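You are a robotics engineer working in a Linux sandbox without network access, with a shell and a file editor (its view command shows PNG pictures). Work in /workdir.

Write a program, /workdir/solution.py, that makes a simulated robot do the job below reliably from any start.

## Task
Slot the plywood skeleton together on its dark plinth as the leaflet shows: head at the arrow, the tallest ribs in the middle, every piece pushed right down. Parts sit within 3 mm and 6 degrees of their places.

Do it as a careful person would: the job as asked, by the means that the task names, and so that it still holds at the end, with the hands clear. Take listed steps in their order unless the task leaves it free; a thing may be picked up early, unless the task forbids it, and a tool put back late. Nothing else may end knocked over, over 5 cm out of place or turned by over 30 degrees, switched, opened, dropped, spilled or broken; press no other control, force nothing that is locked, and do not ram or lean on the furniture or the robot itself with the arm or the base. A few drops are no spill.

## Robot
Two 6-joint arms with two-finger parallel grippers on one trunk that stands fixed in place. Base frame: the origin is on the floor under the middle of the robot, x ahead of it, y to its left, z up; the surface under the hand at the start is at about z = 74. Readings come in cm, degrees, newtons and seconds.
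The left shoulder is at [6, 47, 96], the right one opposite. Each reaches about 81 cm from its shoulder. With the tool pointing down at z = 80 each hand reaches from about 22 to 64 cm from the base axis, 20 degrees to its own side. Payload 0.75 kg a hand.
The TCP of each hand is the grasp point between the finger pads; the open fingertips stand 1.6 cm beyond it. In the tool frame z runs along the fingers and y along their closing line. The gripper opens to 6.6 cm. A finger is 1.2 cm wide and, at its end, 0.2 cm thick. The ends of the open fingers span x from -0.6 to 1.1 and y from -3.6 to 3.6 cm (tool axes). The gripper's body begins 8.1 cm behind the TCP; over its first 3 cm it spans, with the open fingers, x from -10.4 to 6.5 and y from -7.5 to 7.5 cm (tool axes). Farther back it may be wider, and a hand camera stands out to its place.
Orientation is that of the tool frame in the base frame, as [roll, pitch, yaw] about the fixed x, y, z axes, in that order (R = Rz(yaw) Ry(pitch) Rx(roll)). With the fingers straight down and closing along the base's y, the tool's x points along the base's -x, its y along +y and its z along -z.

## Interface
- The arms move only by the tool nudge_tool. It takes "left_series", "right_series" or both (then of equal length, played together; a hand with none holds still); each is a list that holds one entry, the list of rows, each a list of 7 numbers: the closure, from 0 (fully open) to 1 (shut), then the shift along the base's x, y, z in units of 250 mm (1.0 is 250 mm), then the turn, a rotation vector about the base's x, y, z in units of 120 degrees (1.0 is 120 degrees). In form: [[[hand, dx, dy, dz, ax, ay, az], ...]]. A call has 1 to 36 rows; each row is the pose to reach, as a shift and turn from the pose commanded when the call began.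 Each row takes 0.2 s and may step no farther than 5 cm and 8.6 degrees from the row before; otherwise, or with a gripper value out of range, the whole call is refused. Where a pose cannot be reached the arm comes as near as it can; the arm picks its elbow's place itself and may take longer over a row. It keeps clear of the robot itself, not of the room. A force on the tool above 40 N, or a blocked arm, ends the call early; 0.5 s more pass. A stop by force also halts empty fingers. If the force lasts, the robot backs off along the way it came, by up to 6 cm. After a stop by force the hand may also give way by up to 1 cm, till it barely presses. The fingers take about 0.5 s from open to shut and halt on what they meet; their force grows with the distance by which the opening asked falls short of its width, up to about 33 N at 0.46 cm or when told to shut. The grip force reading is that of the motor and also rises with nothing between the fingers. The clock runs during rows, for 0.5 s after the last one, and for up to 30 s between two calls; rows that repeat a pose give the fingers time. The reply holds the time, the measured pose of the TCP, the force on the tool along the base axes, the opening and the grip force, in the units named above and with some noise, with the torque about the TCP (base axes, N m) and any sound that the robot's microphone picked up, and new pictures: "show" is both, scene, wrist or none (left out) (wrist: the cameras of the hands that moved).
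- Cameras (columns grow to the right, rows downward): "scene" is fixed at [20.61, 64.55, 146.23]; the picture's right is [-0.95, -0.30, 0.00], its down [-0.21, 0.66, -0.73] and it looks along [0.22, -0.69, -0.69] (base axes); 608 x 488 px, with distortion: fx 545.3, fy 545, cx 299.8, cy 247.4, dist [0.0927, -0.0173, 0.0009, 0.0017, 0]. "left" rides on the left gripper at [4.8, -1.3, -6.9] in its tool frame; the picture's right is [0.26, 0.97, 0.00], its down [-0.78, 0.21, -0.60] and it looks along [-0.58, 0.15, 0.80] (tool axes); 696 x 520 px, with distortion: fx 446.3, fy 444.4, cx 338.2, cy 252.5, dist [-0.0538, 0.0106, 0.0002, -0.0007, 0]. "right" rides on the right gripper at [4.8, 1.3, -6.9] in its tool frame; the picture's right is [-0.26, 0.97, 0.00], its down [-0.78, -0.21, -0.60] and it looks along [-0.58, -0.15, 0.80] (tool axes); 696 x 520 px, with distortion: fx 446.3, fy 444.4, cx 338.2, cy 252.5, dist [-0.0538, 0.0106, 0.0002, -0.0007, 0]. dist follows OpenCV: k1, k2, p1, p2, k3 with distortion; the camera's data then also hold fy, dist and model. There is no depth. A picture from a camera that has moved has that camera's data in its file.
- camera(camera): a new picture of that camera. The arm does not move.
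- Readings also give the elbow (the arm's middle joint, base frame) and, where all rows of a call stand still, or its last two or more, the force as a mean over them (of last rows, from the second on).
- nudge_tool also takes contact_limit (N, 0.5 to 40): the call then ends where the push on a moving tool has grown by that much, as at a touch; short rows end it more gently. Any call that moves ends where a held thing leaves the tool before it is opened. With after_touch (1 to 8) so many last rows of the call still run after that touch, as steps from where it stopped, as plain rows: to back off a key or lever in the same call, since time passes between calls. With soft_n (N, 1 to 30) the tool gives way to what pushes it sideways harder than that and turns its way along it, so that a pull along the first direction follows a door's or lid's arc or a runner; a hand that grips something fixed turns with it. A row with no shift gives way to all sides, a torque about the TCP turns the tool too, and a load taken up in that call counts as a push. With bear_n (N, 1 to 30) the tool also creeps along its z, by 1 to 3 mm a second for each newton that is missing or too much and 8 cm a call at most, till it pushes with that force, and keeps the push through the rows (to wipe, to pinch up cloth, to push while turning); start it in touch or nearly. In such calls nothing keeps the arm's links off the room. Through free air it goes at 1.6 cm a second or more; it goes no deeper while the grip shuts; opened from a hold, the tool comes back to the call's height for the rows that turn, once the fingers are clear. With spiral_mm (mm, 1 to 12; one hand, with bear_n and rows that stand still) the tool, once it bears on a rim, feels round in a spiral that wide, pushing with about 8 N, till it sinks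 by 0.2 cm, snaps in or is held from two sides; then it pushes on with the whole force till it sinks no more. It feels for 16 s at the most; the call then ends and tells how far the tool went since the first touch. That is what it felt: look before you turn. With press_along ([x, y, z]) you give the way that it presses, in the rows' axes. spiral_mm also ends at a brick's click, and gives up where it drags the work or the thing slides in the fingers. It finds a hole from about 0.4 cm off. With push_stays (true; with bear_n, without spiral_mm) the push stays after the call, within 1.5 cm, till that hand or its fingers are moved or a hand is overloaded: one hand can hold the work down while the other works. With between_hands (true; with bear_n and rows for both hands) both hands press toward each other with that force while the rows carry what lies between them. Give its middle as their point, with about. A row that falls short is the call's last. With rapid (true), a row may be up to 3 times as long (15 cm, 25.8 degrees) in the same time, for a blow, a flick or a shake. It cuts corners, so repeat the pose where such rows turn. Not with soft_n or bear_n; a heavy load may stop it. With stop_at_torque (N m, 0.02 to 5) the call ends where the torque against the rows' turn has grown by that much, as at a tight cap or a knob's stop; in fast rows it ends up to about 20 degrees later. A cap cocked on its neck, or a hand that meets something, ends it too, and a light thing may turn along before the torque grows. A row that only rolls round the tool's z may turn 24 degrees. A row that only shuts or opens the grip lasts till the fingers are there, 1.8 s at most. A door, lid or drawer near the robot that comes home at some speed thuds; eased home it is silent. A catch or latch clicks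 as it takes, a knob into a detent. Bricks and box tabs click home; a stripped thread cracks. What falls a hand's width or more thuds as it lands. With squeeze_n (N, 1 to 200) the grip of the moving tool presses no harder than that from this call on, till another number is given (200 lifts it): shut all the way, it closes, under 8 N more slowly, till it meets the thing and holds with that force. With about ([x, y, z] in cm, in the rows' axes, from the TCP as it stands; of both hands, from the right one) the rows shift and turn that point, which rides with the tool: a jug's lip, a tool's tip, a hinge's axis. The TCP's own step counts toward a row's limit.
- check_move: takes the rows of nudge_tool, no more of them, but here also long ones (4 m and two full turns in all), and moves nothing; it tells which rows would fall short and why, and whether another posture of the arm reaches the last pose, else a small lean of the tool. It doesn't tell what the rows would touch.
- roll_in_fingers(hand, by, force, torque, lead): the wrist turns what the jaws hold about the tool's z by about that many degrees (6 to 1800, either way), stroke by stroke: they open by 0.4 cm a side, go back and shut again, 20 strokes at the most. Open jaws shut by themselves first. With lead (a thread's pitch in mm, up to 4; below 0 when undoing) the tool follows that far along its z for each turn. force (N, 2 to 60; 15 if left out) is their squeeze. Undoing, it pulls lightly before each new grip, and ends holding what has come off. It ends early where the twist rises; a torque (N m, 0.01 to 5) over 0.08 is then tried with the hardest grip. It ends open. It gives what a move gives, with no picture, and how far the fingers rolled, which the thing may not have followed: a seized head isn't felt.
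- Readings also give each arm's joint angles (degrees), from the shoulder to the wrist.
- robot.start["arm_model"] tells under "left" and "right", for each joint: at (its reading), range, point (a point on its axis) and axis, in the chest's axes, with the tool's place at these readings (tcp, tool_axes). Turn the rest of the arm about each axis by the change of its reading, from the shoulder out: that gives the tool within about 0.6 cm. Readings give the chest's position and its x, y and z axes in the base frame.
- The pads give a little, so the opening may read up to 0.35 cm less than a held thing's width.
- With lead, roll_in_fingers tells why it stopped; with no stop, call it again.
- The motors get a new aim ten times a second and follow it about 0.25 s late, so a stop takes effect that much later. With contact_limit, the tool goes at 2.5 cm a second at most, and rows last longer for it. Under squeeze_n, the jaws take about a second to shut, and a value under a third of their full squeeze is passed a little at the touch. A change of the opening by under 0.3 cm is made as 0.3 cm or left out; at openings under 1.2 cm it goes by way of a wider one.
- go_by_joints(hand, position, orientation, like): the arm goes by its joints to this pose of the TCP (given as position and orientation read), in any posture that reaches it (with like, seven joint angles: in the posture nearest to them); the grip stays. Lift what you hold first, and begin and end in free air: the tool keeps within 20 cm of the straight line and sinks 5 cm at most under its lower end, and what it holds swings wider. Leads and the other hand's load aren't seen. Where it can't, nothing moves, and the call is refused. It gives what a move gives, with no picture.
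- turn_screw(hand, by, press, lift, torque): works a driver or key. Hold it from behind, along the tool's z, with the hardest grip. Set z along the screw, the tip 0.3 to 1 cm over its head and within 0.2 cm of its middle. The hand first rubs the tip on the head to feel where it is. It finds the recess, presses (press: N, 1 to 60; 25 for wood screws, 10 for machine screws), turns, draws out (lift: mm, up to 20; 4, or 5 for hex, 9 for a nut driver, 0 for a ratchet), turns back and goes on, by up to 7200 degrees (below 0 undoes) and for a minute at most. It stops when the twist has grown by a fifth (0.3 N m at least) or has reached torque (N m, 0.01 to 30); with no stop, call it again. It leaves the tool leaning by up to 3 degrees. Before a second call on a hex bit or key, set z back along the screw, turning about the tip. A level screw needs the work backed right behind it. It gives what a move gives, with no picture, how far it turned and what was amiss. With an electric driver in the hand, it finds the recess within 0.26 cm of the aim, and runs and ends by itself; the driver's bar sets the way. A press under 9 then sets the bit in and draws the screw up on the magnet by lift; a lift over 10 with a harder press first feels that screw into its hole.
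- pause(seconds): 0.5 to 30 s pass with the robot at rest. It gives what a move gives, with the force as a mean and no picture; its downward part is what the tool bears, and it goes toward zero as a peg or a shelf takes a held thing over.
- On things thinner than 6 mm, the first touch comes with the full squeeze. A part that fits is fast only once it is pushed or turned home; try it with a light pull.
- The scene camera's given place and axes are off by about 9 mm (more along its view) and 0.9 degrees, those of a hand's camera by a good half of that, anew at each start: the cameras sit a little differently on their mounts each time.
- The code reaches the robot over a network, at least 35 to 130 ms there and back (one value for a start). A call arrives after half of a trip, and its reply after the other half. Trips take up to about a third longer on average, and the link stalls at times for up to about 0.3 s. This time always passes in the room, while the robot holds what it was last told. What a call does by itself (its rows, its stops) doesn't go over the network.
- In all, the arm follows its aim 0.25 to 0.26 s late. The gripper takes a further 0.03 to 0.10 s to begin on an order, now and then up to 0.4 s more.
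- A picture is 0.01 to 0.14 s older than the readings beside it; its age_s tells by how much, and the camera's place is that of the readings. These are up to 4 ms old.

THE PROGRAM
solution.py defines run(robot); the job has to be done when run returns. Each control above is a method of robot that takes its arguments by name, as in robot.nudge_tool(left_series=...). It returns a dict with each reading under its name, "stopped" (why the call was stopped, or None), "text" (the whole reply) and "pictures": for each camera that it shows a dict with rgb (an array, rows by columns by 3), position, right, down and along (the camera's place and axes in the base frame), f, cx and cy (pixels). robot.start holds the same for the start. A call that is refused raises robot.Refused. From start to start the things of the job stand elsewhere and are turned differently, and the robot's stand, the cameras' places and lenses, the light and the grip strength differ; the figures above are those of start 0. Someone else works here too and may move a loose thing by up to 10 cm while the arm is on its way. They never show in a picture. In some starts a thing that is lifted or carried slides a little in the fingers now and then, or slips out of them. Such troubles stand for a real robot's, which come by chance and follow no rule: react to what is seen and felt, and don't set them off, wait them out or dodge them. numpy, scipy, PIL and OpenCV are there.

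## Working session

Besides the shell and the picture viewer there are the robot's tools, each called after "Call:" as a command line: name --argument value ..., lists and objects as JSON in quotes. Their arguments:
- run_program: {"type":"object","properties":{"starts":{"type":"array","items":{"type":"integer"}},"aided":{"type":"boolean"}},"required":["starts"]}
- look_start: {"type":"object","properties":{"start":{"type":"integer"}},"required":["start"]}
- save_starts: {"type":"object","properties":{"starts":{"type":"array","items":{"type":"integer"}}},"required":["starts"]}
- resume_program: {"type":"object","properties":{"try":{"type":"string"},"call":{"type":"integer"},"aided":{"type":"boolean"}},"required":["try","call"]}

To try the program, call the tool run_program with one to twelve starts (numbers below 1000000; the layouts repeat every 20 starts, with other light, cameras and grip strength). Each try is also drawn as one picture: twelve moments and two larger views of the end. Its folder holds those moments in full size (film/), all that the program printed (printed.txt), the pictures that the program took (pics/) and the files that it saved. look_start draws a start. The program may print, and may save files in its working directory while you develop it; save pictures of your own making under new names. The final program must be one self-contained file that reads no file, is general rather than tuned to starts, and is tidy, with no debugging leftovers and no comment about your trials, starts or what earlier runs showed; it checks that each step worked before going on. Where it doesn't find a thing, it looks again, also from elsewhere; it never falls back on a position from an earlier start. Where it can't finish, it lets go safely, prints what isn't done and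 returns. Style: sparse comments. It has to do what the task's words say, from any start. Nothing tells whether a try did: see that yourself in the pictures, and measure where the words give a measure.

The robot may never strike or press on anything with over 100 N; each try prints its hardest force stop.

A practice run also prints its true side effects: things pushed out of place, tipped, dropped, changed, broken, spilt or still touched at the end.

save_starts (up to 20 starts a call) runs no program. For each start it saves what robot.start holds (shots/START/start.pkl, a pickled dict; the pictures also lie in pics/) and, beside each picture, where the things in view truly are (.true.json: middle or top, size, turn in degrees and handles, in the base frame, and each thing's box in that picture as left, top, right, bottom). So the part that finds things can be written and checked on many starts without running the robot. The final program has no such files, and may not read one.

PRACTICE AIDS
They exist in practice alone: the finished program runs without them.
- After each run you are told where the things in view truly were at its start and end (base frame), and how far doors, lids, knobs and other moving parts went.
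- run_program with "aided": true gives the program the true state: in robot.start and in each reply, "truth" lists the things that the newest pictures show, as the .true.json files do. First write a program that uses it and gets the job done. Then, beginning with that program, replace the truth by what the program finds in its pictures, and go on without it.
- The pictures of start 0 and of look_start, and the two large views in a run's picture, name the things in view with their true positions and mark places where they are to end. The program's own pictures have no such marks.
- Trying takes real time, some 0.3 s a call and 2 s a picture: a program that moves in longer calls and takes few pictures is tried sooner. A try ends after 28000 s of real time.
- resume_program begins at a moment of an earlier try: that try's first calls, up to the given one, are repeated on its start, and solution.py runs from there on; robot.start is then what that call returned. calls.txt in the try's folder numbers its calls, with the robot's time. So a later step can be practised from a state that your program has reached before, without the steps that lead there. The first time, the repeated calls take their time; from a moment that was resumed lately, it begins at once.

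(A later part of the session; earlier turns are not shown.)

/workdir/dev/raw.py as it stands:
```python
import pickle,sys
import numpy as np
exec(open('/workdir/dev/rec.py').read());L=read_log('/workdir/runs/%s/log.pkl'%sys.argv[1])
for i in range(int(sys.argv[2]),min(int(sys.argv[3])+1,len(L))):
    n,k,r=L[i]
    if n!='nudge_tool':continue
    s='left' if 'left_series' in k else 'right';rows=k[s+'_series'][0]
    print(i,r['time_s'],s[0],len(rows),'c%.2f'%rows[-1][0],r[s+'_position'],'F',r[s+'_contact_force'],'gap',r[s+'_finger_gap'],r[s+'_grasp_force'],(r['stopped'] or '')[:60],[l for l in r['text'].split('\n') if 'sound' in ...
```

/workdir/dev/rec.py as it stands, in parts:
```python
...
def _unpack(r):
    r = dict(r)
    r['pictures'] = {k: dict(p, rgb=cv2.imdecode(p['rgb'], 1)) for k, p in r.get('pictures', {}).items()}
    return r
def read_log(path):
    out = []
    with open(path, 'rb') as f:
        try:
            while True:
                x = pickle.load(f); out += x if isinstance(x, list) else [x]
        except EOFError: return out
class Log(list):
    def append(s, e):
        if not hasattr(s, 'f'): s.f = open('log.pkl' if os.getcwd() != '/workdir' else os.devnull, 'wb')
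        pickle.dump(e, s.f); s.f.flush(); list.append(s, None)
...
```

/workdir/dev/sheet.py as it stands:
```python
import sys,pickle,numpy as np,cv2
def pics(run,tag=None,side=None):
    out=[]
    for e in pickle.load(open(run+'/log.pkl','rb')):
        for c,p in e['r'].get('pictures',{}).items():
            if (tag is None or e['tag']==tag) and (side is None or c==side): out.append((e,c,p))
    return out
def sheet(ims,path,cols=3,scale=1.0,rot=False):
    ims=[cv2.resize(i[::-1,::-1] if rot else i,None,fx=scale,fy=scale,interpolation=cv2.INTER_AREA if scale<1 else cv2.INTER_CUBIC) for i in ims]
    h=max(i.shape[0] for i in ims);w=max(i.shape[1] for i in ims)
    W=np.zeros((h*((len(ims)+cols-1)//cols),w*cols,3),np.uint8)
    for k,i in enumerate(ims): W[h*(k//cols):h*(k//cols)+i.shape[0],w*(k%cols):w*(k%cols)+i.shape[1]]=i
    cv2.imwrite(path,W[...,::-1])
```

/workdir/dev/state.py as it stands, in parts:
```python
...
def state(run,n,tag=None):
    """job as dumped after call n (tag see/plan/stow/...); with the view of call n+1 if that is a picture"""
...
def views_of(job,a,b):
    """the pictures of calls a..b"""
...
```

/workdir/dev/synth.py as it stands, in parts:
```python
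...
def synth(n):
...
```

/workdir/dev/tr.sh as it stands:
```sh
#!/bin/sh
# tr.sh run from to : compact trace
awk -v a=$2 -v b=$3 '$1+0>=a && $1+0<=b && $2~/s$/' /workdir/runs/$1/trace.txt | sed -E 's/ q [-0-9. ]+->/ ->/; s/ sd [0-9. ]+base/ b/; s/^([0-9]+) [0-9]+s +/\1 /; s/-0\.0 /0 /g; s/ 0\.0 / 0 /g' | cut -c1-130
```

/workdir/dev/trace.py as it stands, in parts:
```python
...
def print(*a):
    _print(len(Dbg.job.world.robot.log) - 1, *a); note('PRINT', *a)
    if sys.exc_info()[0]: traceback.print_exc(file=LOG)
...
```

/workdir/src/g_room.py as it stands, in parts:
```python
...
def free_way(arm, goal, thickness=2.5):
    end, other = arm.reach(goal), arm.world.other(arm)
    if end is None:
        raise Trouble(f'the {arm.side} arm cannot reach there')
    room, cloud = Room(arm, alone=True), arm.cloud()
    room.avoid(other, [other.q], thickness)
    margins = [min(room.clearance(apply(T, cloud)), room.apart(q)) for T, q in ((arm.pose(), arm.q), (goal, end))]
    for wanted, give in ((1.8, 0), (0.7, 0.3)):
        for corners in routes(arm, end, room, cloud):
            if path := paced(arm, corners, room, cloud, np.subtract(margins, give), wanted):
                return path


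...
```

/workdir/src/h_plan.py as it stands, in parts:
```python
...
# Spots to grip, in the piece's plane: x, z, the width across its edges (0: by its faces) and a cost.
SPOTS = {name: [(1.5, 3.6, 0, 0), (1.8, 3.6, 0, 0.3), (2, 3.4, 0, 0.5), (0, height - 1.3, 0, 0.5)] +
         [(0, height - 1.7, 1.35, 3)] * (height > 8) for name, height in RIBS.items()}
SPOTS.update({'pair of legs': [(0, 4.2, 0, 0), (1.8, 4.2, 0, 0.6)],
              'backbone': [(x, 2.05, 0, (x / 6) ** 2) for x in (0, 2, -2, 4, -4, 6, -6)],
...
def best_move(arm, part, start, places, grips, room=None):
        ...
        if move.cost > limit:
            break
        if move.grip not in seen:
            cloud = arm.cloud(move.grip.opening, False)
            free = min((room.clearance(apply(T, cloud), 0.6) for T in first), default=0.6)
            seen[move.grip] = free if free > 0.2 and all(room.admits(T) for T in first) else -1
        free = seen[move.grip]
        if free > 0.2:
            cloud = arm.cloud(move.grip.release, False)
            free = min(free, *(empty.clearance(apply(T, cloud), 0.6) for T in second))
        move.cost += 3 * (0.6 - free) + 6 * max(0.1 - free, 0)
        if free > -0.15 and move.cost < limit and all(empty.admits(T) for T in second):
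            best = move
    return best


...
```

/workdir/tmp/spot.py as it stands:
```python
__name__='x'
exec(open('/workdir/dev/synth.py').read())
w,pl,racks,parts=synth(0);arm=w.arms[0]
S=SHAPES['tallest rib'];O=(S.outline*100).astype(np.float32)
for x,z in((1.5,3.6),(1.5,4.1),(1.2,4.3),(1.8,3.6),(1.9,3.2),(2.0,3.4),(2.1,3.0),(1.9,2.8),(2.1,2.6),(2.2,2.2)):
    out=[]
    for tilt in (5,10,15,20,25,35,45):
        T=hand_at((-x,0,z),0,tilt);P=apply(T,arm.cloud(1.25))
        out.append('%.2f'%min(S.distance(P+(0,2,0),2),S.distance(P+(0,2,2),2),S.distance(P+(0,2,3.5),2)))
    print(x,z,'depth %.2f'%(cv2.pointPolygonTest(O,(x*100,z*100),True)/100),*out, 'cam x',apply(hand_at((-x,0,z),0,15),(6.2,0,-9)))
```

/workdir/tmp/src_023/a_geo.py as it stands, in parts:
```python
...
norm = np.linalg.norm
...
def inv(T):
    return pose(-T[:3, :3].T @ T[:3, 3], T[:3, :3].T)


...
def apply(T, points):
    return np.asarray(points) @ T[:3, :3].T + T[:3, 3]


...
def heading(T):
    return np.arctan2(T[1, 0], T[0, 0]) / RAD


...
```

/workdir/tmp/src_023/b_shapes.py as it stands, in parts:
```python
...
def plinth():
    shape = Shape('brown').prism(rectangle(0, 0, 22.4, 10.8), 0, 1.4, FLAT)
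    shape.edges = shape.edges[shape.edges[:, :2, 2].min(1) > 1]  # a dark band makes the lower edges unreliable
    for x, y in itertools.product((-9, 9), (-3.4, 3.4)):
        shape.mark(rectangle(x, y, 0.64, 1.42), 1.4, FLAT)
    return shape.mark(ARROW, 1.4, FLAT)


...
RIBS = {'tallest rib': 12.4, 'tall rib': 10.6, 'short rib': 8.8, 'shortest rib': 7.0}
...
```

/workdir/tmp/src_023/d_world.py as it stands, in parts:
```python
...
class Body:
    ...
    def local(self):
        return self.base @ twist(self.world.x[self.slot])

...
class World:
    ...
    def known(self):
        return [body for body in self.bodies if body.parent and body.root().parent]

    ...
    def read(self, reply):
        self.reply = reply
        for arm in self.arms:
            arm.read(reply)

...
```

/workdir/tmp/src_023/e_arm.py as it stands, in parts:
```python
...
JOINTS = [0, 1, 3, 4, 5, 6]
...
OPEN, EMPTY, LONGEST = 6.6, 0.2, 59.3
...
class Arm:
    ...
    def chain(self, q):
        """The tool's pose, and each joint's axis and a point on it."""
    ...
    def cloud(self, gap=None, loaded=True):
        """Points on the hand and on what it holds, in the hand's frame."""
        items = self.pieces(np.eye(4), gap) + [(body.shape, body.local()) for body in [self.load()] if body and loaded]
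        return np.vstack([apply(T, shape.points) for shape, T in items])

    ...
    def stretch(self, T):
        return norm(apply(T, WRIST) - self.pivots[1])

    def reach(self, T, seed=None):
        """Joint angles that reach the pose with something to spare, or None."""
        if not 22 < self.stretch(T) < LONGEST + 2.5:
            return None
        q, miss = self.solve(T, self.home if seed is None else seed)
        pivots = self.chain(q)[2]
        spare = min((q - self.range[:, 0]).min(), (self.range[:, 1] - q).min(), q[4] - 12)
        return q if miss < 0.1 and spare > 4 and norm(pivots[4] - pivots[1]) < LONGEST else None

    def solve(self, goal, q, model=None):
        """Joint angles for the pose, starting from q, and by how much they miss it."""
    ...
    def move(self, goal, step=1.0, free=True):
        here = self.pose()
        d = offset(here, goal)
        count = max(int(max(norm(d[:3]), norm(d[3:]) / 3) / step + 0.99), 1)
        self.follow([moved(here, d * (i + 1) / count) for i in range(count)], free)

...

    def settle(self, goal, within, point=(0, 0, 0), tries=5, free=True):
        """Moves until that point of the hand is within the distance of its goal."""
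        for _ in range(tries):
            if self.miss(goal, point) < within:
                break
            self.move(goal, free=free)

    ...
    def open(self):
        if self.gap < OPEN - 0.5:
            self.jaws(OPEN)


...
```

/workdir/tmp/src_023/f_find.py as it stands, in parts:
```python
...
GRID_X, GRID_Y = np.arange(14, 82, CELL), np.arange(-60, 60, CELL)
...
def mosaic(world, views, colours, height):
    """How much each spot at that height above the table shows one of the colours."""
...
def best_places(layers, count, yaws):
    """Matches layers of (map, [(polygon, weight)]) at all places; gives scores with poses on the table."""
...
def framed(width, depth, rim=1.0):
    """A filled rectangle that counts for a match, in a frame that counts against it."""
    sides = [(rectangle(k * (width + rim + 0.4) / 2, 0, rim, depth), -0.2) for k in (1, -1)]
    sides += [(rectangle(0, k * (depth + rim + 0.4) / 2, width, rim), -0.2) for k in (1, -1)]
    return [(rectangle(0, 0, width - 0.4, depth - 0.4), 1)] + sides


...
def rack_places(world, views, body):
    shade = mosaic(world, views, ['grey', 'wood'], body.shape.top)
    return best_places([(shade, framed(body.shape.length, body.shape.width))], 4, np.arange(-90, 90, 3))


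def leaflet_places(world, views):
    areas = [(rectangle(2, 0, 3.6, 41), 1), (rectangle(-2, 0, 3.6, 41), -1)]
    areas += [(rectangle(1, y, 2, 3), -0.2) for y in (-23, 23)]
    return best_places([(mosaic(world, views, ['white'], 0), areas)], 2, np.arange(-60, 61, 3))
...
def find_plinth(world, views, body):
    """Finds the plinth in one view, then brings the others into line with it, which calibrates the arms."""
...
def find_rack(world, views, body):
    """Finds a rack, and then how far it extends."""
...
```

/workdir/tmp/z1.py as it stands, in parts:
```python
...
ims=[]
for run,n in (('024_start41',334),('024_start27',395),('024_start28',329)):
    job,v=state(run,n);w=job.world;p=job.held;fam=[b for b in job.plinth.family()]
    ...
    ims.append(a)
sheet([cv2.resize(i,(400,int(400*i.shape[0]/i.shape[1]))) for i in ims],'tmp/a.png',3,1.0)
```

```bash
cd /workdir; cat dev/lib.py | head -40; cat dev/rec.py; cat > tmp/scan.py <<'E'
exec(open('/workdir/dev/state.py').read())
import re
rows=[]
for d in sorted(glob.glob('/workdir/runs/02[34]_*')):
    try: log=read_log(d+'/log.pkl')
    except Exception as e: continue
    class Rb: start=_unpack(log[0][2])
    w=World(Rb)
    for i,e in enumerate(log):
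        r=e[2]
        if e[0]!='nudge_tool' or 'left_position' not in r: continue
        a=w.arms['right_series' in e[1]]
        q=np.array(r[a.side+'_joint angles'])[JOINTS];P=a.chain(q)[2]
        if r['stopped'] or 'out of reach' in r['text']: print(d[-11:],i,a.side,'wrist',P[4].round(),'elbow',P[2].round(),q.round(),(r['stopped'] or '')[:90],re.findall(r'[^\n]*out of reach[^\n]*',r['text'])[:1])
        else: rows.append((*P[4],a.sign))
R=np.array(rows);R[:,1]*=R[:,3];R=R[np.argsort(R[:,0])];print(R[:40,:3].round().tolist())
E
python tmp/scan.py
```

```text
import glob,pickle,sys,time
exec(''.join(open(f).read() for f in sorted(glob.glob('/workdir/src/[a-y]_*.py'))),globals())
sys.path.insert(0,'/workdir/dev')
from sheet import sheet
np.set_printoptions(precision=2,suppress=True,linewidth=170)
def overlay(world,view,scale=1.0,crop=None,bodies=None,gamma=.75):
    scene=world.known();world.draw(view,scene);C=inv(view.arm.camera.pose())
    im=cv2.resize((255*(view.rgb/255.)**gamma).astype(np.uint8),None,fx=scale,fy=scale,interpolation=cv2.INTER_CUBIC if scale>1 else cv2.INTER_AREA);U=[]
    for i,b in enumerate(scene):
        M=C@b.pose();P=view.samples(b.shape,M,i,3/min(scale,1))[0];u=view.pixels(apply(M,P))
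        for x,y in np.round((u+.5)*scale-.5).astype(int): im[y,x]=(0,255,255) if b.shape.colour=='wood' else (255,0,255)
        if crop is not None and b in crop:U.append(u*scale)
    if U and len(np.vstack(U)):
        U=np.vstack(U);a=np.maximum(U.min(0)-30,0).astype(int);b=(U.max(0)+30).astype(int);im=im[a[1]:b[1],a[0]:b[0]]
    return np.ascontiguousarray(im[::-1,::-1])
exec(open('/workdir/dev/rec.py').read(),globals())
def load(run): return [(n,k,_unpack(r)) for n,k,r in read_log(f'/workdir/runs/{run}/log.pkl')]


# ---- dev only
import pickle, time, os, traceback
np.set_printoptions(precision=2, suppress=True, linewidth=170)
def _pack(r):
    r = dict(r)
    r['pictures'] = {k: dict(p, rgb=cv2.imencode('.png', p['rgb'], [cv2.IMWRITE_PNG_COMPRESSION, 1])[1]) for k, p in r.get('pictures', {}).items()}
    return r
def _unpack(r):
    r = dict(r)
    r['pictures'] = {k: dict(p, rgb=cv2.imdecode(p['rgb'], 1)) for k, p in r.get('pictures', {}).items()}
    return r
def read_log(path):
    out = []
    with open(path, 'rb') as f:
        try:
            while True:
                x = pickle.load(f); out += x if isinstance(x, list) else [x]
        except EOFError: return out
class Log(list):
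    def append(s, e):
        if not hasattr(s, 'f'): s.f = open('log.pkl' if os.getcwd() != '/workdir' else os.devnull, 'wb')
        pickle.dump(e, s.f); s.f.flush(); list.append(s, None)
class Recorder:
    def __init__(s, robot, replay=None, upto=None):
        s.robot, s.log, s.old = robot, Log(), []
        s.Refused = getattr(robot, 'Refused', KeyError)
        if replay:
            s.old = read_log(replay)[:None if upto is None else upto + 1]
        s.start = _unpack(s.old[0][2]) if s.old else robot.start
        s.log.append(('start', {}, _pack(s.start)))
    def __getattr__(s, name):
        def call(**kw):
            n = len(s.log)
            if n < len(s.old):
                if s.old[n][0] != name or set(s.old[n][1]) != set(kw): raise SystemExit('replay differs at %d: %s %s' % (n, name, list(kw)))
                s.log.append(s.old[n]); return _unpack(s.old[n][2])
            if s.robot is None: raise SystemExit('replay ended')
            r = getattr(s.robot, name)(**kw); s.log.append((name, kw, _pack(r))); return r
        return call
    def save(s): pass
023_start16 320 left wrist [ 27.  27. 105.] elbow [ 12.  42. 126.] [ 44.   4. 131.  37.  31. -70.] stopped in row 8 (left hand): the held thing left the tool; the commanded pose is now the  []
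023_start17 448 right wrist [ -7. -11. 116.] elbow [  3. -38. 125.] [109.   7. 100. -10.  78.  94.]  ["right hand out of reach, approached as far as the arm can: row 9 (row 9: the arm would meet the robot's body; short by 3.4 cm and 1.0 degrees)"]
023_start21 525 right wrist [ 41.   1. 104.] elbow [ 24. -23. 102.] [ 54.  67.  18.   1.  92. -40.] stopped in row 1 (right hand): the held thing left the tool; the commanded pose is now the []
024_start28 522 right wrist [ -7. -10. 116.] elbow [  3. -37. 125.] [109.   8. 100. -17.  79.  94.]  ["right hand out of reach, approached as far as the arm can: row 24 (row 24: the arm would meet the robot's body; short by 1.1 cm and 1.0 degrees)"]
024_start28 604 right wrist [ -8.  -7. 114.] elbow [  1. -34. 123.] [109.  16.  91. -19.  80.  92.]  ["right hand out of reach, approached as far as the arm can: row 8 (row 8: the arm would meet the robot's body; short by 1.2 cm and 0.0 degrees)"]
[[3.0, 6.0, 111.0], [3.0, 6.0, 111.0], [3.0, 0.0, 112.0], [3.0, 0.0, 112.0], [3.0, 1.0, 111.0], [3.0, 1.0, 111.0], [3.0, 0.0, 111.0], [3.0, 0.0, 111.0], [3.0, -1.0, 111.0], [4.0, -0.0, 111.0], [4.0, -0.0, 111.0], [6.0, 3.0, 112.0], [6.0, 2.0, 112.0], [6.0, 2.0, 112.0], [7.0, 6.0, 111.0], [8.0, 9.0, 111.0], [8.0, 9.0, 111.0], [9.0, 4.0, 111.0], [9.0, 4.0, 111.0], [9.0, 8.0, 112.0], [9.0, 8.0, 112.0], [12.0, 7.0, 111.0], [12.0, 7.0, 111.0], [12.0, 1.0, 104.0], [12.0, 1.0, 104.0], [12.0, 15.0, 122.0], [12.0, 4.0, 104.0], [12.0, 4.0, 104.0], [12.0, 8.0, 111.0], [12.0, 10.0, 124.0], [12.0, 15.0, 122.0], [12.0, 8.0, 111.0], [12.0, -6.0, 112.0], [12.0, 11.0, 124.0], [12.0, 7.0, 124.0], [12.0, -4.0, 112.0], [12.0, 10.0, 123.0], [12.0, 35.0, 122.0], [13.0, 34.0, 122.0], [13.0, 15.0, 122.0]]
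```

```bash
cd /workdir; cat > tmp/r27.py <<'E'
exec(open('/workdir/dev/state.py').read())
job,_=state('024_start27',0,'stock');w=job.world
V=views_of(job,1,22);print([v.n for v in V])
w.read(V[-1].reply)
print(find_plinth(w,V,job.plinth),job.plinth.local()[:2,3])
for body in job.racks:
    print([(round(float(s),2),T[:2,3].round(1).tolist(),round(heading(T))) for s,T in rack_places(w,V,body)])
    print(find_rack(w,V,body),body.parent and body.local()[:2,3],len(body.shape.grooves))
m=mosaic(w,V,['grey','wood'],1.35)
cv2.imwrite('tmp/a.png',np.vstack([cv2.resize(np.uint8(m[::-1,::-1]*255),None,fx=3.48,fy=2.5)[:,:1044,None].repeat(3,2),np.vstack([np.hstack([cv2.resize(v.rgb[::-1,::-1,::-1],None,fx=.5,fy=.5) for v in V[i:i+3]]) for i in (0,5)])]))
E
python tmp/r27.py
```

```text
[3, 5, 7, 9, 11, 14, 16, 18, 20, 22]
True [42.15  5.88]
[(0.55, [27.2, -13.6], -3), (0.52, [18.4, -48.0], 0), (0.5, [27.2, -16.4], -3), (0.5, [27.2, -10.8], -3)]
True [ 27.07 -13.44] 7
[(0.55, [27.2, -13.6], -3), (0.52, [18.4, -48.0], 0), (0.51, [27.2, -10.8], -3), (0.5, [26.8, -16.4], 0)]
False None 7
```

View /workdir/tmp/a.png

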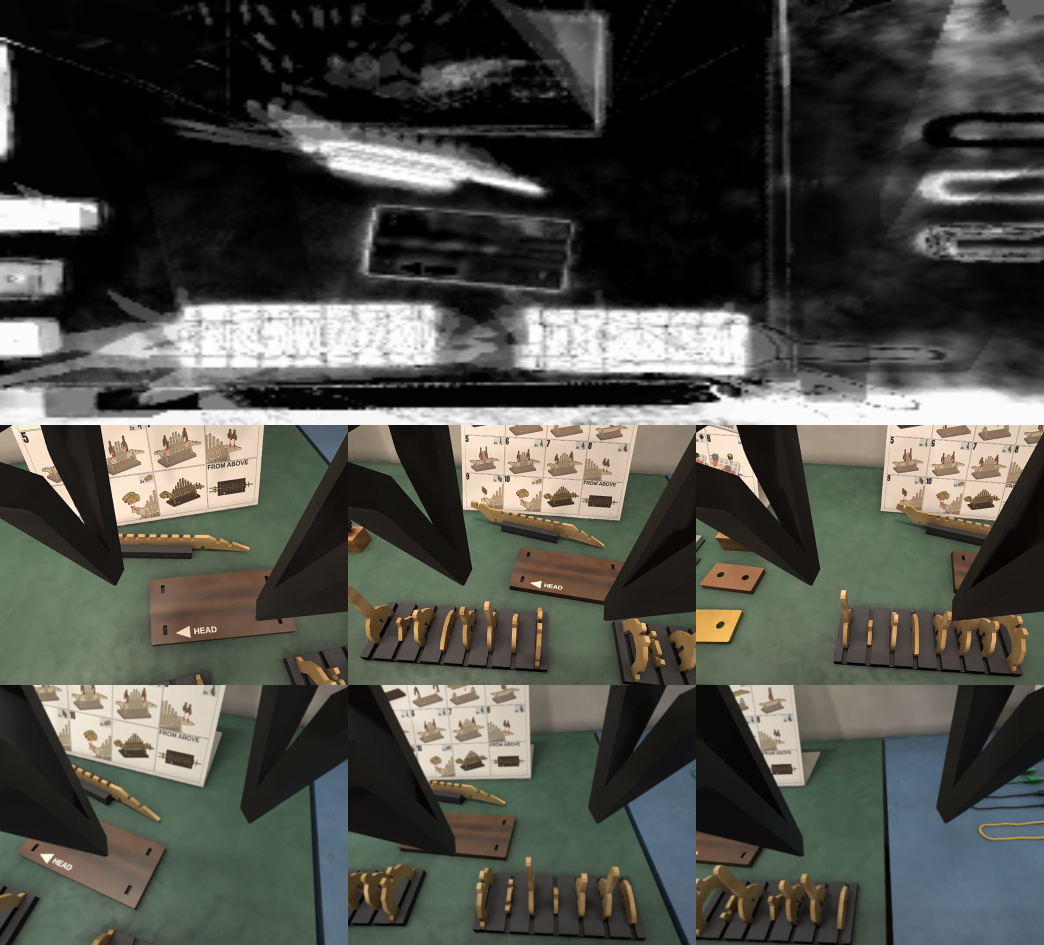

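```bash
cd /workdir; cp -r src tmp/src_024; python - <<'E'
import re
def sub(f,a,b,n=1):
    s=open(f).read();assert s.count(a)>=1,(f,a);open(f,'w').write(s.replace(a,b) if n==0 else s.replace(a,b,n))
sub('src/f_find.py',"""    shade = mosaic(world, views, ['grey', 'wood'], body.shape.top)
    return best_places([(shade, framed(body.shape.length, body.shape.width))], 4, np.arange(-90, 90, 3))""",
"""    shade = mosaic(world, views, ['grey', 'wood'], body.shape.top)
    grid = np.stack(np.broadcast_arrays(GRID_X[:, None], GRID_Y, 0), -1)
    shade[GRID_X < 20] = 0
    for other in world.known():
        if other.name == 'rack':
            shade[(abs(apply(inv(other.local()), grid)) < (other.shape.length / 2, other.shape.width / 2, 9)).all(2)] = 0
    return best_places([(shade, framed(body.shape.length, body.shape.width))], 6, np.arange(-90, 90, 3))""")
sub('src/e_arm.py',"""    def reach(self, T, seed=None):
        \"\"\"Joint angles that reach the pose with something to spare, or None.\"\"\"
        if not 22 < self.stretch(T) < LONGEST + 2.5:
            return None
        q, miss = self.solve(T, self.home if seed is None else seed)
        pivots = self.chain(q)[2]
        spare = min((q - self.range[:, 0]).min(), (self.range[:, 1] - q).min(), q[4] - 12)
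        return q if miss < 0.1 and spare > 4 and norm(pivots[4] - pivots[1]) < LONGEST else None
""","""    def reach(self, T, margin=1.0):
        \"\"\"Joint angles that reach the pose with something to spare, or None.\"\"\"
        if not 22 < self.stretch(T) < LONGEST + 2.5:
            return None
        q, miss = self.solve(T, self.home)
        shoulder, wrist = self.chain(q)[2][[1, 4]]
        spare = min((q - self.range[:, 0]).min(), (self.range[:, 1] - q).min(), q[4] - 12, wrist[0] - 1,
                    4 + 4 * (LONGEST - norm(wrist - shoulder)))
        return q if miss < 0.1 and spare > 4 * margin else None
""")
sub('src/e_arm.py',"tries=5, free=True):","tries=5):")
sub('src/e_arm.py',"self.move(goal, free=free)","self.move(goal)")
sub('src/g_room.py',"end, other = arm.reach(goal), arm.world.other(arm)","end, other = arm.reach(goal, 0.3), arm.world.other(arm)")
E
grep -n "reach(" src/*.py; python tmp/r27.py
```

```text
src/e_arm.py:92:    def reach(self, T, margin=1.0):
src/g_room.py:33:        return (q := self.arm.reach(T)) is not None and self.apart(q) > spare
src/g_room.py:48:def within_reach(arm, T):
src/g_room.py:58:        after = arm.solve(within_reach(arm, shift(x, y, 2.5) @ T), postures[-1])[0]
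src/g_room.py:88:        middle = [arm.solve(within_reach(arm, aside @ arm.hand(way[-1])[0]), way[-1])[0] for way in ends]
src/g_room.py:109:    end, other = arm.reach(goal, 0.3), arm.world.other(arm)
src/g_room.py:128:    for T in (within_reach(arm, T) for T in poses):
src/g_room.py:129:        if room.clearance(apply(T, cloud)) > wanted and arm.reach(T) is not None:
src/g_room.py:149:    postures = [arm.q] + [arm.solve(within_reach(arm, raised(T, h)), arm.home)[0] for T in poses for h in (10, 0)]
src/i_job.py:187:        arm.move(within_reach(arm, pose(3 * back) @ arm.pose()), 0.7)
src/j_job.py:38:            if arm.reach(T) is not None:
[3, 5, 7, 9, 11, 14, 16, 18, 20, 22]
True [42.15  5.88]
[(0.55, [27.2, -13.6], -3), (0.5, [27.2, -16.4], -3), (0.5, [27.2, -10.8], -3), (0.49, [28.0, 20.4], 0), (0.45, [26.8, -19.2], -3), (0.44, [28.0, 28.0], 0)]
True [ 27.07 -13.44] 7
[(0.49, [28.0, 20.4], 0), (0.44, [28.0, 28.4], 0), (0.43, [28.0, 16.8], 0), (0.41, [27.2, 29.2], -27), (0.41, [28.0, 23.2], 0), (0.41, [56.8, 15.6], -15)]
True [28.03 24.48] 8
```

```bash
cd /workdir; cat > dev/ed.py <<'E'
def sub(f,a,b,n=1):
    f='/workdir/src/'+f if '/' not in f else f
    s=open(f).read();assert s.count(a)>=1,(f,a);assert n==0 or s.count(a)==1,('many',f,a);open(f,'w').write(s.replace(a,b))
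def between(f,a,b,new):
    f='/workdir/src/'+f if '/' not in f else f
    s=open(f).read();i=s.index(a);j=s.index(b,i) if b else len(s);open(f,'w').write(s[:i]+new+s[j:])
E
python - <<'E'
exec(open('dev/ed.py').read())
between('h_plan.py',"SPOTS = {name","SPOTS.update","""SPOTS = {name: [(1.5, 3.6, 0, 0.8), (1.8, 3.6, 0, 1.2), (0, height - 1.3, 0, 1)] +
         [(0, max(height - 3.5, 6.4), 1.42, 0), (0, height - 1.7, 1.35, 0.7)] * (height > 8) for name, height in RIBS.items()}
""")
sub('h_plan.py',"""            cloud = arm.cloud(move.grip.release, False)
""","""            cloud = np.vstack([arm.cloud(gap, False) for gap in (move.grip.width, move.grip.release)])
""")
sub('h_plan.py',"3 * (0.6 - free) + 6 * max(0.1 - free, 0)","2 * (0.6 - free) + 10 * max(0.25 - free, 0)")
sub('dev/synth.py',"""m.cost)
if""","""m.cost)+'|%.1f'%getattr(m,'free',9)
if""")
sub('h_plan.py',"        if free > -0.15 and","        move.free = free\n        if free > -0.15 and")
E
(python dev/synth.py 1 3 7 8 9 > tmp/s1.txt & python dev/synth.py 12 19 11 5 0 > tmp/s2.txt; wait); cat tmp/s1.txt tmp/s2.txt
```

```text
1 8s R(2.0,2.0)t30=0.8|0.6 Re(8.9)t5=0.2|0.6 Le(8.9)t35=1.0|0.6 Re(7.1)t10=0.2|0.6 Re(7.1)t0=0.4|0.6 Re(6.4)t10=0.2|0.6 Le(6.4)t30=0.6|0.6 R(1.5,3.6)t-15=2.2|0.2 L(1.5,3.6)t-25=3.0|0.4 R(3.1)t0=0.5|0.4 L(3.1)t0=0.3|0.6>R(3.1)t0=0.6|0.3 R(1.5,1.2)t0=0.8|0.4>L(1.5,1.2)t5=0.8|0.3 L(1.3,2.0)t10=0.4|0.5 R(1.3,2.0)t25=2.1|0.3
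3 6s L(2.0,2.0)t25l5=1.6|0.6 Le(8.9)t5=0.1|0.6 Re(8.9)t30=0.7|0.6 Le(7.1)t10=0.2|0.6 Re(7.1)t25=0.5|0.6 Le(6.4)t10=0.2|0.6 Re(6.4)t20=0.4|0.6 L(1.5,3.6)t-15=2.3|0.2 L(1.5,3.6)t25=2.6|0.3 R(3.1)t0=0.6|0.4 L(3.1)t5=0.3|0.6>R(3.1)t5=0.8|0.3 L(1.5,1.2)t0=0.9|0.3 L(1.3,2.0)t10=0.4|0.5 R(1.3,2.0)t0=0.3|0.6>L(1.3,2.0)t10=0.4|0.5
7 6s L(2.0)t20=0.7|0.6 Le(8.9)t10=0.2|0.6 Re(8.9)t30=0.6|0.6 Le(7.1)t10=0.2|0.6 Re(7.1)t25=0.4|0.6 Le(6.4)t10=0.2|0.6 Re(6.4)t20=0.3|0.6 L(1.5,3.6)t-15=2.5|0.2 L(1.5,3.6)t25=2.6|0.3 R(3.1)t0=0.6|0.4 L(3.1)t25=3.0|0.2 L(1.5,1.2)t5=0.8|0.3 L(1.3,2.0)t10=0.5|0.5 R(1.3,2.0)t0=0.3|0.6>L(1.3,2.0)t10=0.5|0.5
8 16s L(2.0,2.0)t30=1.0|0.6 Le(8.9)t10=0.2|0.6 Re(8.9)t30=0.7|0.6 Le(7.1)t10=0.2|0.6 Re(7.1)t25=0.5|0.6 Le(6.4)t10=0.2|0.6 Re(6.4)t20=0.4|0.6 L(1.5,3.6)t-15=2.6|0.2 L(1.5,3.6)t5=1.1|0.6>R(1.8,3.6)t-10=3.3|0.3 R(3.1)t0=0.6|0.4 L(3.1)t0=0.3|0.6>R(3.1)t5=0.8|0.3 L(1.5,1.2)t0=0.6|0.4 L(1.3,2.0)t10=0.5|0.5 R(1.3,2.0)t0=0.2|0.6>L(1.3,2.0)t10=0.5|0.5
9 8s R(2.0,2.0)t30=1.1|0.6 Re(8.9)t5=0.2|0.6 Le(8.9)t10=0.1|0.6>Re(8.9)t0=0.3|0.6 Re(7.1)t10=0.2|0.6 Re(7.1)t10=0.9|0.3 Re(6.4)t10=0.2|0.6 Re(6.4)t20=1.2|0.2 R(1.5,3.6)t20=1.7|0.3 L(1.5,3.6)t45=2.7|0.4 R(3.1)t0=0.5|0.4 L(3.1)t10=0.3|0.6>R(3.1)t0=0.6|0.3 Re(1.4)t25=4.2|0.3 L(1.3,2.0)t25=1.4|0.4 R(1.3,2.0)t30=2.8|0.2
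12 14s L(2.0,2.0)t30=0.8|0.6 Le(8.9)t15=0.3|0.6 Re(8.9)t20=0.4|0.6 Le(7.1)t10=0.2|0.6 Re(7.1)t15=0.3|0.6 Le(6.4)t10=0.2|0.6 Re(6.4)t15=0.3|0.6 L(1.8,3.6)t15=2.6|0.2 R(1.8,3.6)t15=4.0|0.2 R(3.1)t0=0.5|0.4 L(3.1)t0=0.3|0.6>R(3.1)t0=0.7|0.3 R(1.5,1.2)t0=0.8|0.4>L(1.5,1.2)t0=0.7|0.4 L(1.3,2.0)t10=0.4|0.5 R(1.3,2.0)t0=0.3|0.6>L(1.3,2.0)t10=0.4|0.5
19 9s R(2.0,2.0)t25=0.7|0.6 Re(8.9)t10=0.2|0.6 Le(8.9)t30=0.6|0.6 Re(7.1)t10=0.2|0.6 Re(7.1)t0=0.7|0.6 Re(6.4)t10=0.2|0.6 Le(6.4)t20=0.3|0.6 R(1.8,3.6)t15=2.5|0.2 L(1.5,3.6)t25=2.5|0.3 R(3.1)t0=0.5|0.4 L(3.1)t0=0.3|0.6>R(3.1)t0=0.6|0.3 R(1.5,1.2)t0=0.8|0.4>L(1.5,1.2)t0=0.7|0.4 L(1.3,2.0)t10=0.5|0.5 R(1.3,2.0)t-25=3.0|0.3
11 9s L(6.0,2.0)t40l5=2.9|0.6 Re(8.9)t10=0.3|0.6 Le(8.9)t50=1.8|0.6 Re(7.1)t10=0.3|0.6 Re(7.1)t0=0.7|0.6 Re(6.4)t10=0.3|0.6 Re(6.4)t5=1.0|0.4 R(1.5,3.6)t20=1.7|0.3 L(1.5,3.6)t0=1.0|0.6>R(1.5,3.6)t20=1.7|0.3 R(3.1)t0=0.5|0.4 L(3.1)t10=0.3|0.6>R(3.1)t0=0.6|0.3 R(1.5,1.2)t15=2.0|0.2 L(1.3,2.0)t15=0.7|0.4 R(1.3,2.0)t30=2.8|0.2
5 8s L(2.0,2.0)t35=1.4|0.6 Re(8.9)t15=0.3|0.6 Le(8.9)t30=0.6|0.6 Re(7.1)t10=0.2|0.6 Le(7.1)t25=0.4|0.6 Re(6.4)t10=0.2|0.6 Le(6.4)t20=0.3|0.6 L(1.5,3.6)t20=1.9|0.3 L(1.5,3.6)t10=1.4|0.6>R(1.8,3.6)t15=2.5|0.2 R(3.1)t0=0.5|0.4 L(3.1)t15=0.6|0.6>R(3.1)t0=0.7|0.3 L(1.5,1.2)t10=1.5|0.3 L(1.3,2.0)t10=0.5|0.5 R(2.9,1.9)t40=3.4|0.3
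0 7s R(2.0,2.0)t30l5=1.7|0.6 Re(8.9)t15=0.3|0.6 Le(8.9)t40=1.4|0.6 Re(7.1)t10=0.2|0.6 Le(7.1)t35=1.1|0.6 Re(6.4)t10=0.2|0.6 Le(6.4)t35=0.9|0.6 R(1.5,3.6)t25=1.8|0.3 L(1.5,3.6)t25=1.8|0.3 R(3.1)t0=0.5|0.4 L(3.1)t0=0.2|0.6>R(3.1)t0=0.7|0.3 R(1.5,1.2)t0=0.8|0.4>L(1.5,1.2)t10=0.9|0.3 L(1.3,2.0)t10=0.5|0.5 R(1.3,2.0)t5=0.3|0.6>L(1.3,2.0)t15=0.8|0.4
```

```bash
cd /workdir; for f in runs/02[34]_*/trace.txt; do echo -n "$(echo $f | cut -c6-16): "; grep -E "PICK shortest" $f | sed -E 's/^([0-9]+) [0-9]+s PICK shortest rib /\1 /; s/w0.6//' | tr '\n' ';'; echo; done; dev/tr.sh 024_start41 335 372 | cut -c1-120
```

```text
023_start15: 
023_start16: 389 L (1.5,3.6)t20 c2.9;419 L (1.5,3.6)t45 c3.8;
023_start17: 328 L (-1.5,3.6)t25 c2.2;355 L (1.5,3.6)t40 c3.4;
023_start18: 321 L (-1.5,3.6)t25 c2.0;352 L (-1.5,3.6)t40 c2.8;
023_start19: 308 L (1.5,3.6)t25 c2.8;340 R (0.0,6.2)t20 c4.7;
023_start20: 376 R (-1.5,3.6)t20 c2.2;408 L (-1.5,3.6)t25 c2.3;
023_start21: 311 L (-1.5,3.6)t20 c2.8;341 R (1.5,3.6)t25 c3.2;
023_start22: 
023_start23: 353 L (1.5,3.6)t30 c2.9;382 L (1.5,3.6)t25 c3.0;
023_start24: 
024_start25: 304 L (-1.5,3.6)t25 c1.3;335 L (-1.5,3.6)t15 c0.6;360 R (-1.5,3.6)t20 c1.3;
024_start27: 377 L (-1.8,3.6)t15 c1.7;471 L (-1.8,3.6)t15 c1.7;494 L (-1.5,3.6)t15 c3.0;
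024_start28: 307 L (-1.8,3.6)t15 c1.7;400 L (-1.8,3.6)t15 c1.7;425 L (-1.5,3.6)t5 c0.3;450 R (1.5,3.6)t-25 c2.1;
024_start29: 298 R (-1.5,3.6)t25 c1.2;326 L (-1.8,3.6)t50 c2.0;
024_start32: 288 L (-1.8,3.6)t15 c1.7;331 R (-1.5,3.6)t15 c2.7;
024_start39: 
024_start41: 317 R (-1.8,3.6)t15 c1.6;
335 see l 98988899897 err 0.3 0.3 18.0 |1.1 5.4 -0.9 b 43.47 -8.84 -87.1
336 mv7 lag -1.1 3.1 3.8 -> -1.1 3.0 4.8 |0.2 0.1 -0.2
337 see l 98XX8899998 err -0.5 0.4 6.1 |0.1 0.1 -0.5 b 43.53 -8.80 -87.1
339 mv6 lag -0.5 1.2 -3.4 -> -1.4 1.7 29.5 |0.1 0.4 -0.3
339 vantage yaw -99 dip 28 dist 27
342 see r -X9-XX-XX-7 err 2.4 5.0 32.9 |-0.4 -1.5 0.5 b 43.46 -9.01 -87.2
343 see l 9-7-XXXXXX6 err 0.6 5.0 34.1 |-3.5 -5.7 0.5 b 43.56 -8.99 -87.1
343 vantage yaw -39 dip 28 dist 33
345 see r -X9-XX-XX-8 err 0.4 5.3 36.6 |-1.1 -6.6 -0.1 b 43.58 -9.02 -87.1
346 see l -X99XXXXXX7 err 0.8 5.8 36.6 |-1.3 -6.5 -0.6 b 43.57 -9.04 -86.8
346 vantage yaw -99 dip 28 dist 27
348 see r -X9-XX-XX-8 err 1.3 6.1 38.5 |-0.9 -6.8 -0.4 b 43.57 -9.04 -86.8
349 see l 9-6-XXXXXX5 err 1.5 6.1 38.4 |-0.9 -6.5 -0.2 b 43.60 -9.05 -87.0
349 PRINT Trouble: the shortest rib or its place does not show where it should.
349 STOW
350 PUT rack 0 -7.2
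351 mv14 lag 1.1 -0.1 -2.3 -> -0.1 3.1 41.4 |9.8 -0.2 0.2
351 vantage yaw -94 dip 28 dist 27
353 see r 79-99 err -0.7 2.7 40.7 |10.0 0 0.7 b 29.04 -23.62 -0.1
354 see l 99978 err -0.5 2.7 39.8 |10.1 0.6 0.7 b 29.17 -23.65 -0.2
355 mv3 lag -0.7 -0.7 -0.4 -> -1.1 2.2 13.1 |9.8 0.2 0.4
356 see r 89-99 err -0.8 2.0 13.1 |9.8 0.1 0.4 b 29.16 -23.64 -0.2
357 see l 999-9 err -0.8 2.1 12.8 |9.8 0.3 0.3 b 29.16 -23.63 -0.2
358 mv1 lag 0.2 0.2 -0.1 -> 0.2 2.9 12.9 |9.9 -0.1 -0.0
359 mv5 lag 1.6 2.4 2.5 -> 1.8 -1.3 7.3 |10.5 -0.6 0.1
360 see l 99979 err 1.9 -0.3 7.8 |11.6 -0.2 -0.5 b 29.16 -23.66 -0.2
361 mv6 lag 1.6 0.6 0.9 -> 1.0 0.1 0.4 |0.3 -0.3 -0.1
362 see l 999-8 err 1.2 1.0 0.5 |0.5 -0.3 0.5 b 29.15 -23.66 -0.1
363 mv2 lag 1.7 1.5 3.1 -> 1.9 1.7 0.2 |0.5 -0.3 -0.0
366 see l 999-8 err 1.7 0.7 -0.2 |0.2 0.1 -0.4 b 29.16 -23.67 -0.2
366 STOCK
```

```bash
cd /workdir; diff tmp/src_023/h_plan.py tmp/src_024/h_plan.py | cut -c1-170; diff tmp/src_023/b_shapes.py tmp/src_024/b_shapes.py | cut -c1-170; diff tmp/src_023/g_room.py tmp/src_024/g_room.py | cut -c1-170; python tmp/spot.py
```

```text
9a10
>         self.play = 2.0 if base.name != 'plinth' else 0.0
21c22,23
<         self.part = part.attach(parent, inv(parent.pose()) @ self.pose(), SEATED * 1.5, pose(self.seat))
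---
>         along = shift(np.clip(self.error(part)[0], -self.play, self.play))
>         self.part = part.attach(parent, inv(parent.pose()) @ self.pose() @ along, SEATED * 1.5, pose(self.seat))
35c37,38
<         return abs(error[2]) < 0.3 and norm(error[:2]) < 0.35 and norm(error[3:]) < 6.5
---
>         across = np.hypot(max(abs(error[0]) - self.play, 0), error[1])
>         return abs(error[2]) < 0.3 and across < 0.35 and norm(error[3:]) < 6.5 + 2 * self.play
64,65c67,68
< SPOTS = {name: [(0, height - 1.5, 1.35, 0) if height > 8 else (0, height - 0.75, 0, 1.2),
<                 (0, height - 1.3, 0, 0.6), (1.5, 3.6, 0, 0.9), (1.9, 2.8, 0, 1.1)] for name, height in RIBS.items()}
---
> SPOTS = {name: [(1.5, 3.6, 0, 0), (1.8, 3.6, 0, 0.3), (2, 3.4, 0, 0.5), (0, height - 1.3, 0, 0.5)] +
>          [(0, height - 1.7, 1.35, 3)] * (height > 8) for name, height in RIBS.items()}
69c72
<               'neck crosspiece': [(0, 1.4, 5, 0), (1.5, 1, 0, 0.8)],
---
>               'neck crosspiece': [(0, 1.4, 5, 3), (1.5, 1.2, 0, 0)],
89c92
<     for (x, z, width, cost), yaw, tilt, lean in itertools.product(SPOTS[name], (0, 180), range(0, 61, 5), leans):
---
>     for (x, z, width, cost), yaw, tilt, lean in itertools.product(SPOTS[name], (0, 180), range(-40, 61, 5), leans):
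92c95
<             yield Grip(held, width or PLY, cost + (tilt / 45) ** 2 + (lean / 7) ** 2, lean)
---
>             yield Grip(held, width or PLY, cost + (tilt / 45) ** 2 + 0.4 * (tilt < 0) + (lean / 7) ** 2, lean)
197c197
<         return total * (1 + 8 * any(norm(offset(T, old)[3:]) < 25 for old in unlike))
---
>         return total * 3 ** sum(norm(offset(T, old)[3:]) < 25 for old in unlike)
1.5 3.6 depth 0.90 -0.29 -0.26 -0.22 0.18 0.29 0.34 0.39 cam x [-9.82  0.   10.69]
1.5 4.1 depth 0.60 -0.29 -0.25 -0.21 0.19 0.43 0.49 0.56 cam x [-9.82  0.   11.19]
1.2 4.3 depth 0.73 -0.29 -0.29 -0.29 -0.03 0.21 0.49 0.52 cam x [-9.52  0.   11.39]
1.8 3.6 depth 0.65 -0.25 -0.25 0.08 0.33 0.34 0.40 0.49 cam x [-10.12   0.    10.69]
1.9 3.2 depth 0.74 -0.25 -0.25 0.09 0.16 0.21 0.34 0.43 cam x [-10.22   0.    10.29]
2.0 3.4 depth 0.60 -0.25 -0.20 0.16 0.29 0.34 0.42 0.51 cam x [-10.32   0.    10.49]
2.1 3.0 depth 0.56 -0.25 -0.10 0.16 0.16 0.22 0.35 0.45 cam x [-10.42   0.    10.09]
1.9 2.8 depth 0.78 -0.25 -0.25 0.06 0.16 0.16 0.23 0.34 cam x [-10.22   0.     9.89]
2.1 2.6 depth 0.61 -0.25 -0.11 0.01 0.16 0.16 0.26 0.35 cam x [-10.42   0.     9.69]
2.2 2.2 depth 0.55 -0.29 -0.14 -0.11 -0.02 0.16 0.17 0.34 cam x [-10.52   0.     9.29]
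```

```bash
cd /workdir; grep -n "PICK skull" runs/024_start29/trace.txt | head; dev/tr.sh 024_start29 555 615 | cut -c1-110
```

```text
359:511 820s PICK skull half L w0.6(-1.3,2.0)t25 c1.6
450:624 1013s PICK skull half L w0.6(-2.9,1.9)t30 c1.6
478:660 1065s PICK skull half R w0.6(-1.3,2.0)t30 c3.1
555 mv7 lag 2.9 -3.3 12.3 -> 2.8 2.4 19.9 |0.9 -0.9 -0.0
556 see r 98-9-X-7-7-8--98 err 1.8 2.0 26.9 |1.6 -14.9 0.5 sunk 1.1 b 47.67 -13.50 -99.2
558 mv1 lag 3.1 -3.6 14.4 -> 6.5 7.8 51.1 |3.1 -16.1 0.1
559 mv6 lag 0.3 -1.0 0.7 -> -9.3 -12.7 39.2 |2.0 -1.2 0.0
560 see l 98-8-9-9-9-8--98 err -8.9 -13.3 39.1 |1.9 -1.6 0.1 sunk 1.3 b 47.64 -13.50 -99.3
561 see r 99-988-9-9-9--99 err -8.6 -13.1 38.8 |1.8 -1.8 0.1 sunk 0.4 b 47.64 -13.51 -99.2
562 mv2 lag -0.4 1.0 0 -> -12.4 -15.1 33.7 |1.2 -0.7 0.1
563 mv3 lag -0.4 -0.7 1.6 -> -9.4 -13.2 33.5 |1.1 -1.1 0.0
564 mv2 lag 0.6 0.3 0 -> -11.1 -12.9 38.6 |1.6 -1.1 0.4
565 mv2 lag 0.4 -0.2 -3.0 -> -10.6 -13.1 35.6 |1.6 -1.1 0.1
566 mv2 lag 0.6 0.4 1.1 -> -11.2 -12.9 39.7 |2.0 -1.1 0.4
566 PRINT Trouble: the skull half cannot be held over its place with this grip.
566 STOW
567 PUT rack 1.2 12.6
569 mv19 lag -0.3 -1.0 -1.9 -> -0.5 -3.7 21.9 |-10.1 0.4 0.6
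569 vantage yaw 87 dip 28 dist 27
571 see l 88 err -1.8 -3.8 20.6 |-10.0 0.5 0.8 b 33.63 10.70 -1.5
572 see r 97 err -1.5 -3.8 19.9 |-10.0 0.3 0.8 b 33.72 10.74 -1.4
573 mv1 lag 0 0.4 0.1 -> 0 -2.3 13.7 |-9.9 0 0.0
574 see l 88 err -0.1 -2.5 14.0 |-10.0 0 0.0 b 33.72 10.75 -1.4
575 see r 98 err -0.2 -2.6 13.6 |-10.0 0 0 b 33.73 10.75 -1.4
576 mv5 lag 1.3 -3.5 3.2 -> 1.5 0.5 7.9 |-10.3 -0.6 0.0
577 see r 99 err 1.6 0.9 7.9 |-8.5 0 0.2 b 33.73 10.77 -1.3
578 mv6 lag 2.4 -0.5 1.6 -> 2.2 0.3 1.3 |-0.2 -0.3 0.4
579 see r 98 err 2.7 -0.4 1.3 |-2.0 -0.1 0.4 b 33.72 10.84 -1.3
580 mv3 lag 2.5 -0.4 2.8 -> 2.4 -0.4 -0.2 |-0.2 0 0.3
583 see r 98 err 2.2 -0.2 -0.3 |0.8 -0.1 0.1 b 33.75 10.81 -1.2
583 STOCK
606 CHECK faults [] worst 0.5 0.5 0.4 |0.2 0.2 1.6 at [11 13 12 13 13  6]
```

```bash
cd /workdir; dev/tr.sh 024_start29 511 555 | cut -c1-110; python dev/raw.py 024_start29 552 562
```

```text
511 see l 9X9X98-9-8-8--8 err -0.4 -0.5 0.5 |0.1 0.2 0 sunk -0.3 b 47.57 -13.54 -99.2
511 PICK skull half L w0.6(-1.3,2.0)t25 c1.6
513 see l 89
518 gap 0.48 1.3 0 0 |0.0 -0.2 0.0
518 PUT plinth -13.4 -1.4
520 mv25 lag 2.2 2.6 1.7 -> -7.8 -6.1 40.7 |0.6 0.5 0.6
520 vantage yaw -12 dip 28 dist 27
523 see l 98-9---9-7-8--99 err -7.2 -6.2 41.7 |0.7 0.1 0.5 sunk 0.1 b 47.59 -13.54 -99.2
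524 see r 989989888999--87 err -7.4 -6.0 41.7 |0.7 -0.1 0.5 sunk 0.5 b 47.58 -13.53 -99.3
525 mv2 lag -1.1 -1.7 -0.1 -> 1.9 -0.8 28.5 |0.1 -0.3 -0.0
526 see l 98-9-----9-8--87 err 2.0 -1.0 28.5 |0.2 -0.3 -0.1 sunk 0.3 b 47.58 -13.52 -99.3
527 see r 999999998999--87 err 2.1 -0.8 28.6 |0.2 -0.3 -0.1 sunk 0.5 b 47.58 -13.52 -99.2
528 mv1 lag 2.1 1.1 -0.2 -> -1.4 1.9 27.8 |0.1 0 0.1
529 mv1 lag 0 0.2 -1.9 -> -0.2 -0.1 26.1 |0.0 0.1 0.0
530 mv3 lag -0.2 -0.6 1.7 -> 0.6 -0.2 19.2 |0.4 -0.1 -0.5
531 see r 999999888999--97 err 0.3 -0.5 19.3 |0 0 -0.4 sunk 0.2 b 47.62 -13.54 -99.3
533 mv4 lag 1.4 -0.4 2.3 -> 0.2 1.5 9.8 |0.6 -0.1 -0.5
534 see r 999998998999--87 err -0.2 1.7 9.9 |0.8 -0.2 -0.8 sunk 0.4 b 47.60 -13.53 -99.3
535 mv2 lag 0 0.7 -0.3 -> -0.7 -0.1 5.2 |-0.1 0.2 0.1
536 see r 999999899999--98 err -0.9 1.4 10.1 |0 -5.6 0.7 sunk 1.0 b 47.62 -13.54 -99.2
538 mv4 lag 0.7 0 0.5 -> -0.5 2.5 29.4 |-0.1 -5.6 0.6
538 vantage yaw 88 dip 42 dist 27
540 see l 98-9-------8--X8 err 0 2.9 34.3 |0.3 -6.3 -0.2 sunk 1.2 b 47.65 -13.52 -99.1
541 see r 99-989-9-9-9--89 err 0 2.7 33.8 |0.3 -6.3 -0.2 sunk 0.5 b 47.67 -13.53 -99.1
542 mv3 lag 0.4 2.1 0.1 -> -2.2 0.2 28.5 |0.1 0.1 0.4
543 see l 99-8-7-9-9-8--78 err -2.2 0.3 28.4 |0.2 0 0.3 sunk 0.4 b 47.66 -13.53 -99.1
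544 see r 98-998-9-9-8--98 err -1.9 0.5 27.7 |0.1 0 0.4 sunk 0.2 b 47.66 -13.52 -99.1
545 mv1 lag -0.7 -0.6 -0.4 -> 0.7 -0.8 27.6 |0.1 0 -0.8
546 mv1 lag 1.1 -0.4 1.0 -> 0.3 1.2 29.0 |0.4 0 0.0
547 mv1 lag -1.9 0 -3.2 -> 0.3 -2.0 24.8 |-0.7 0.2 -0.2
548 mv1 lag 0.3 -0.3 1.0 -> 0.2 0.4 29.1 |0.2 -0.1 0.2
549 mv4 lag 0.8 -1.6 1.4 -> 1.5 0.1 19.0 |0.3 -0.2 0.1
550 see r 99-988-9-9-8--98 err 1.1 0 21.0 |0.2 2.2 -0.3 sunk 0.4 b 47.65 -13.53 -99.3
551 mv3 lag 1.2 -1.9 2.2 -> 1.7 0.5 18.7 |0.0 -0.1 -0.0
552 mv2 lag 0.8 -1.5 1.3 -> 1.4 -0.1 16.8 |0.0 -0.1 -0.0
553 mv1 lag 0.6 -1.3 1.8 -> 1.2 -0.2 16.8 |0.0 -0.1 0.1
555 mv7 lag 2.9 -3.3 12.3 -> 2.8 2.4 19.9 |0.9 -0.9 -0.0
552 883.0 l 3 c1.00 [48.53, 1.03, 86.67] F [25.8, -23.0, -1.0] gap 0.51 32.3  []
553 883.7 l 1 c1.00 [48.52, 1.05, 86.67] F [25.7, -22.1, -1.0] gap 0.51 31.7  []
554 884.7 l 2 c1.00 [48.71, 0.83, 87.5] F [-11.3, 10.7, -1.9] gap 0.58 3.3  []
555 887.1 l 9 c1.00 [48.74, 0.88, 86.97] F [14.9, -11.8, 1.4] gap 0.59 3.0  []
557 888.6 l 2 c1.00 [48.93, 0.7, 87.83] F [-20.6, 17.2, -3.1] gap 0.53 32.3  []
558 889.5 l 1 c1.00 [49.21, 0.37, 89.37] F [8.3, -6.8, 3.2] gap 0.53 31.7  []
559 891.8 l 8 c1.00 [47.38, 1.91, 88.5] F [19.7, -19.0, -1.0] gap 0.53 32.4  []
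562 894.0 l 3 c1.00 [47.25, 2.28, 88.01] F [22.5, -21.7, -0.4] gap 0.53 32.1  []
```

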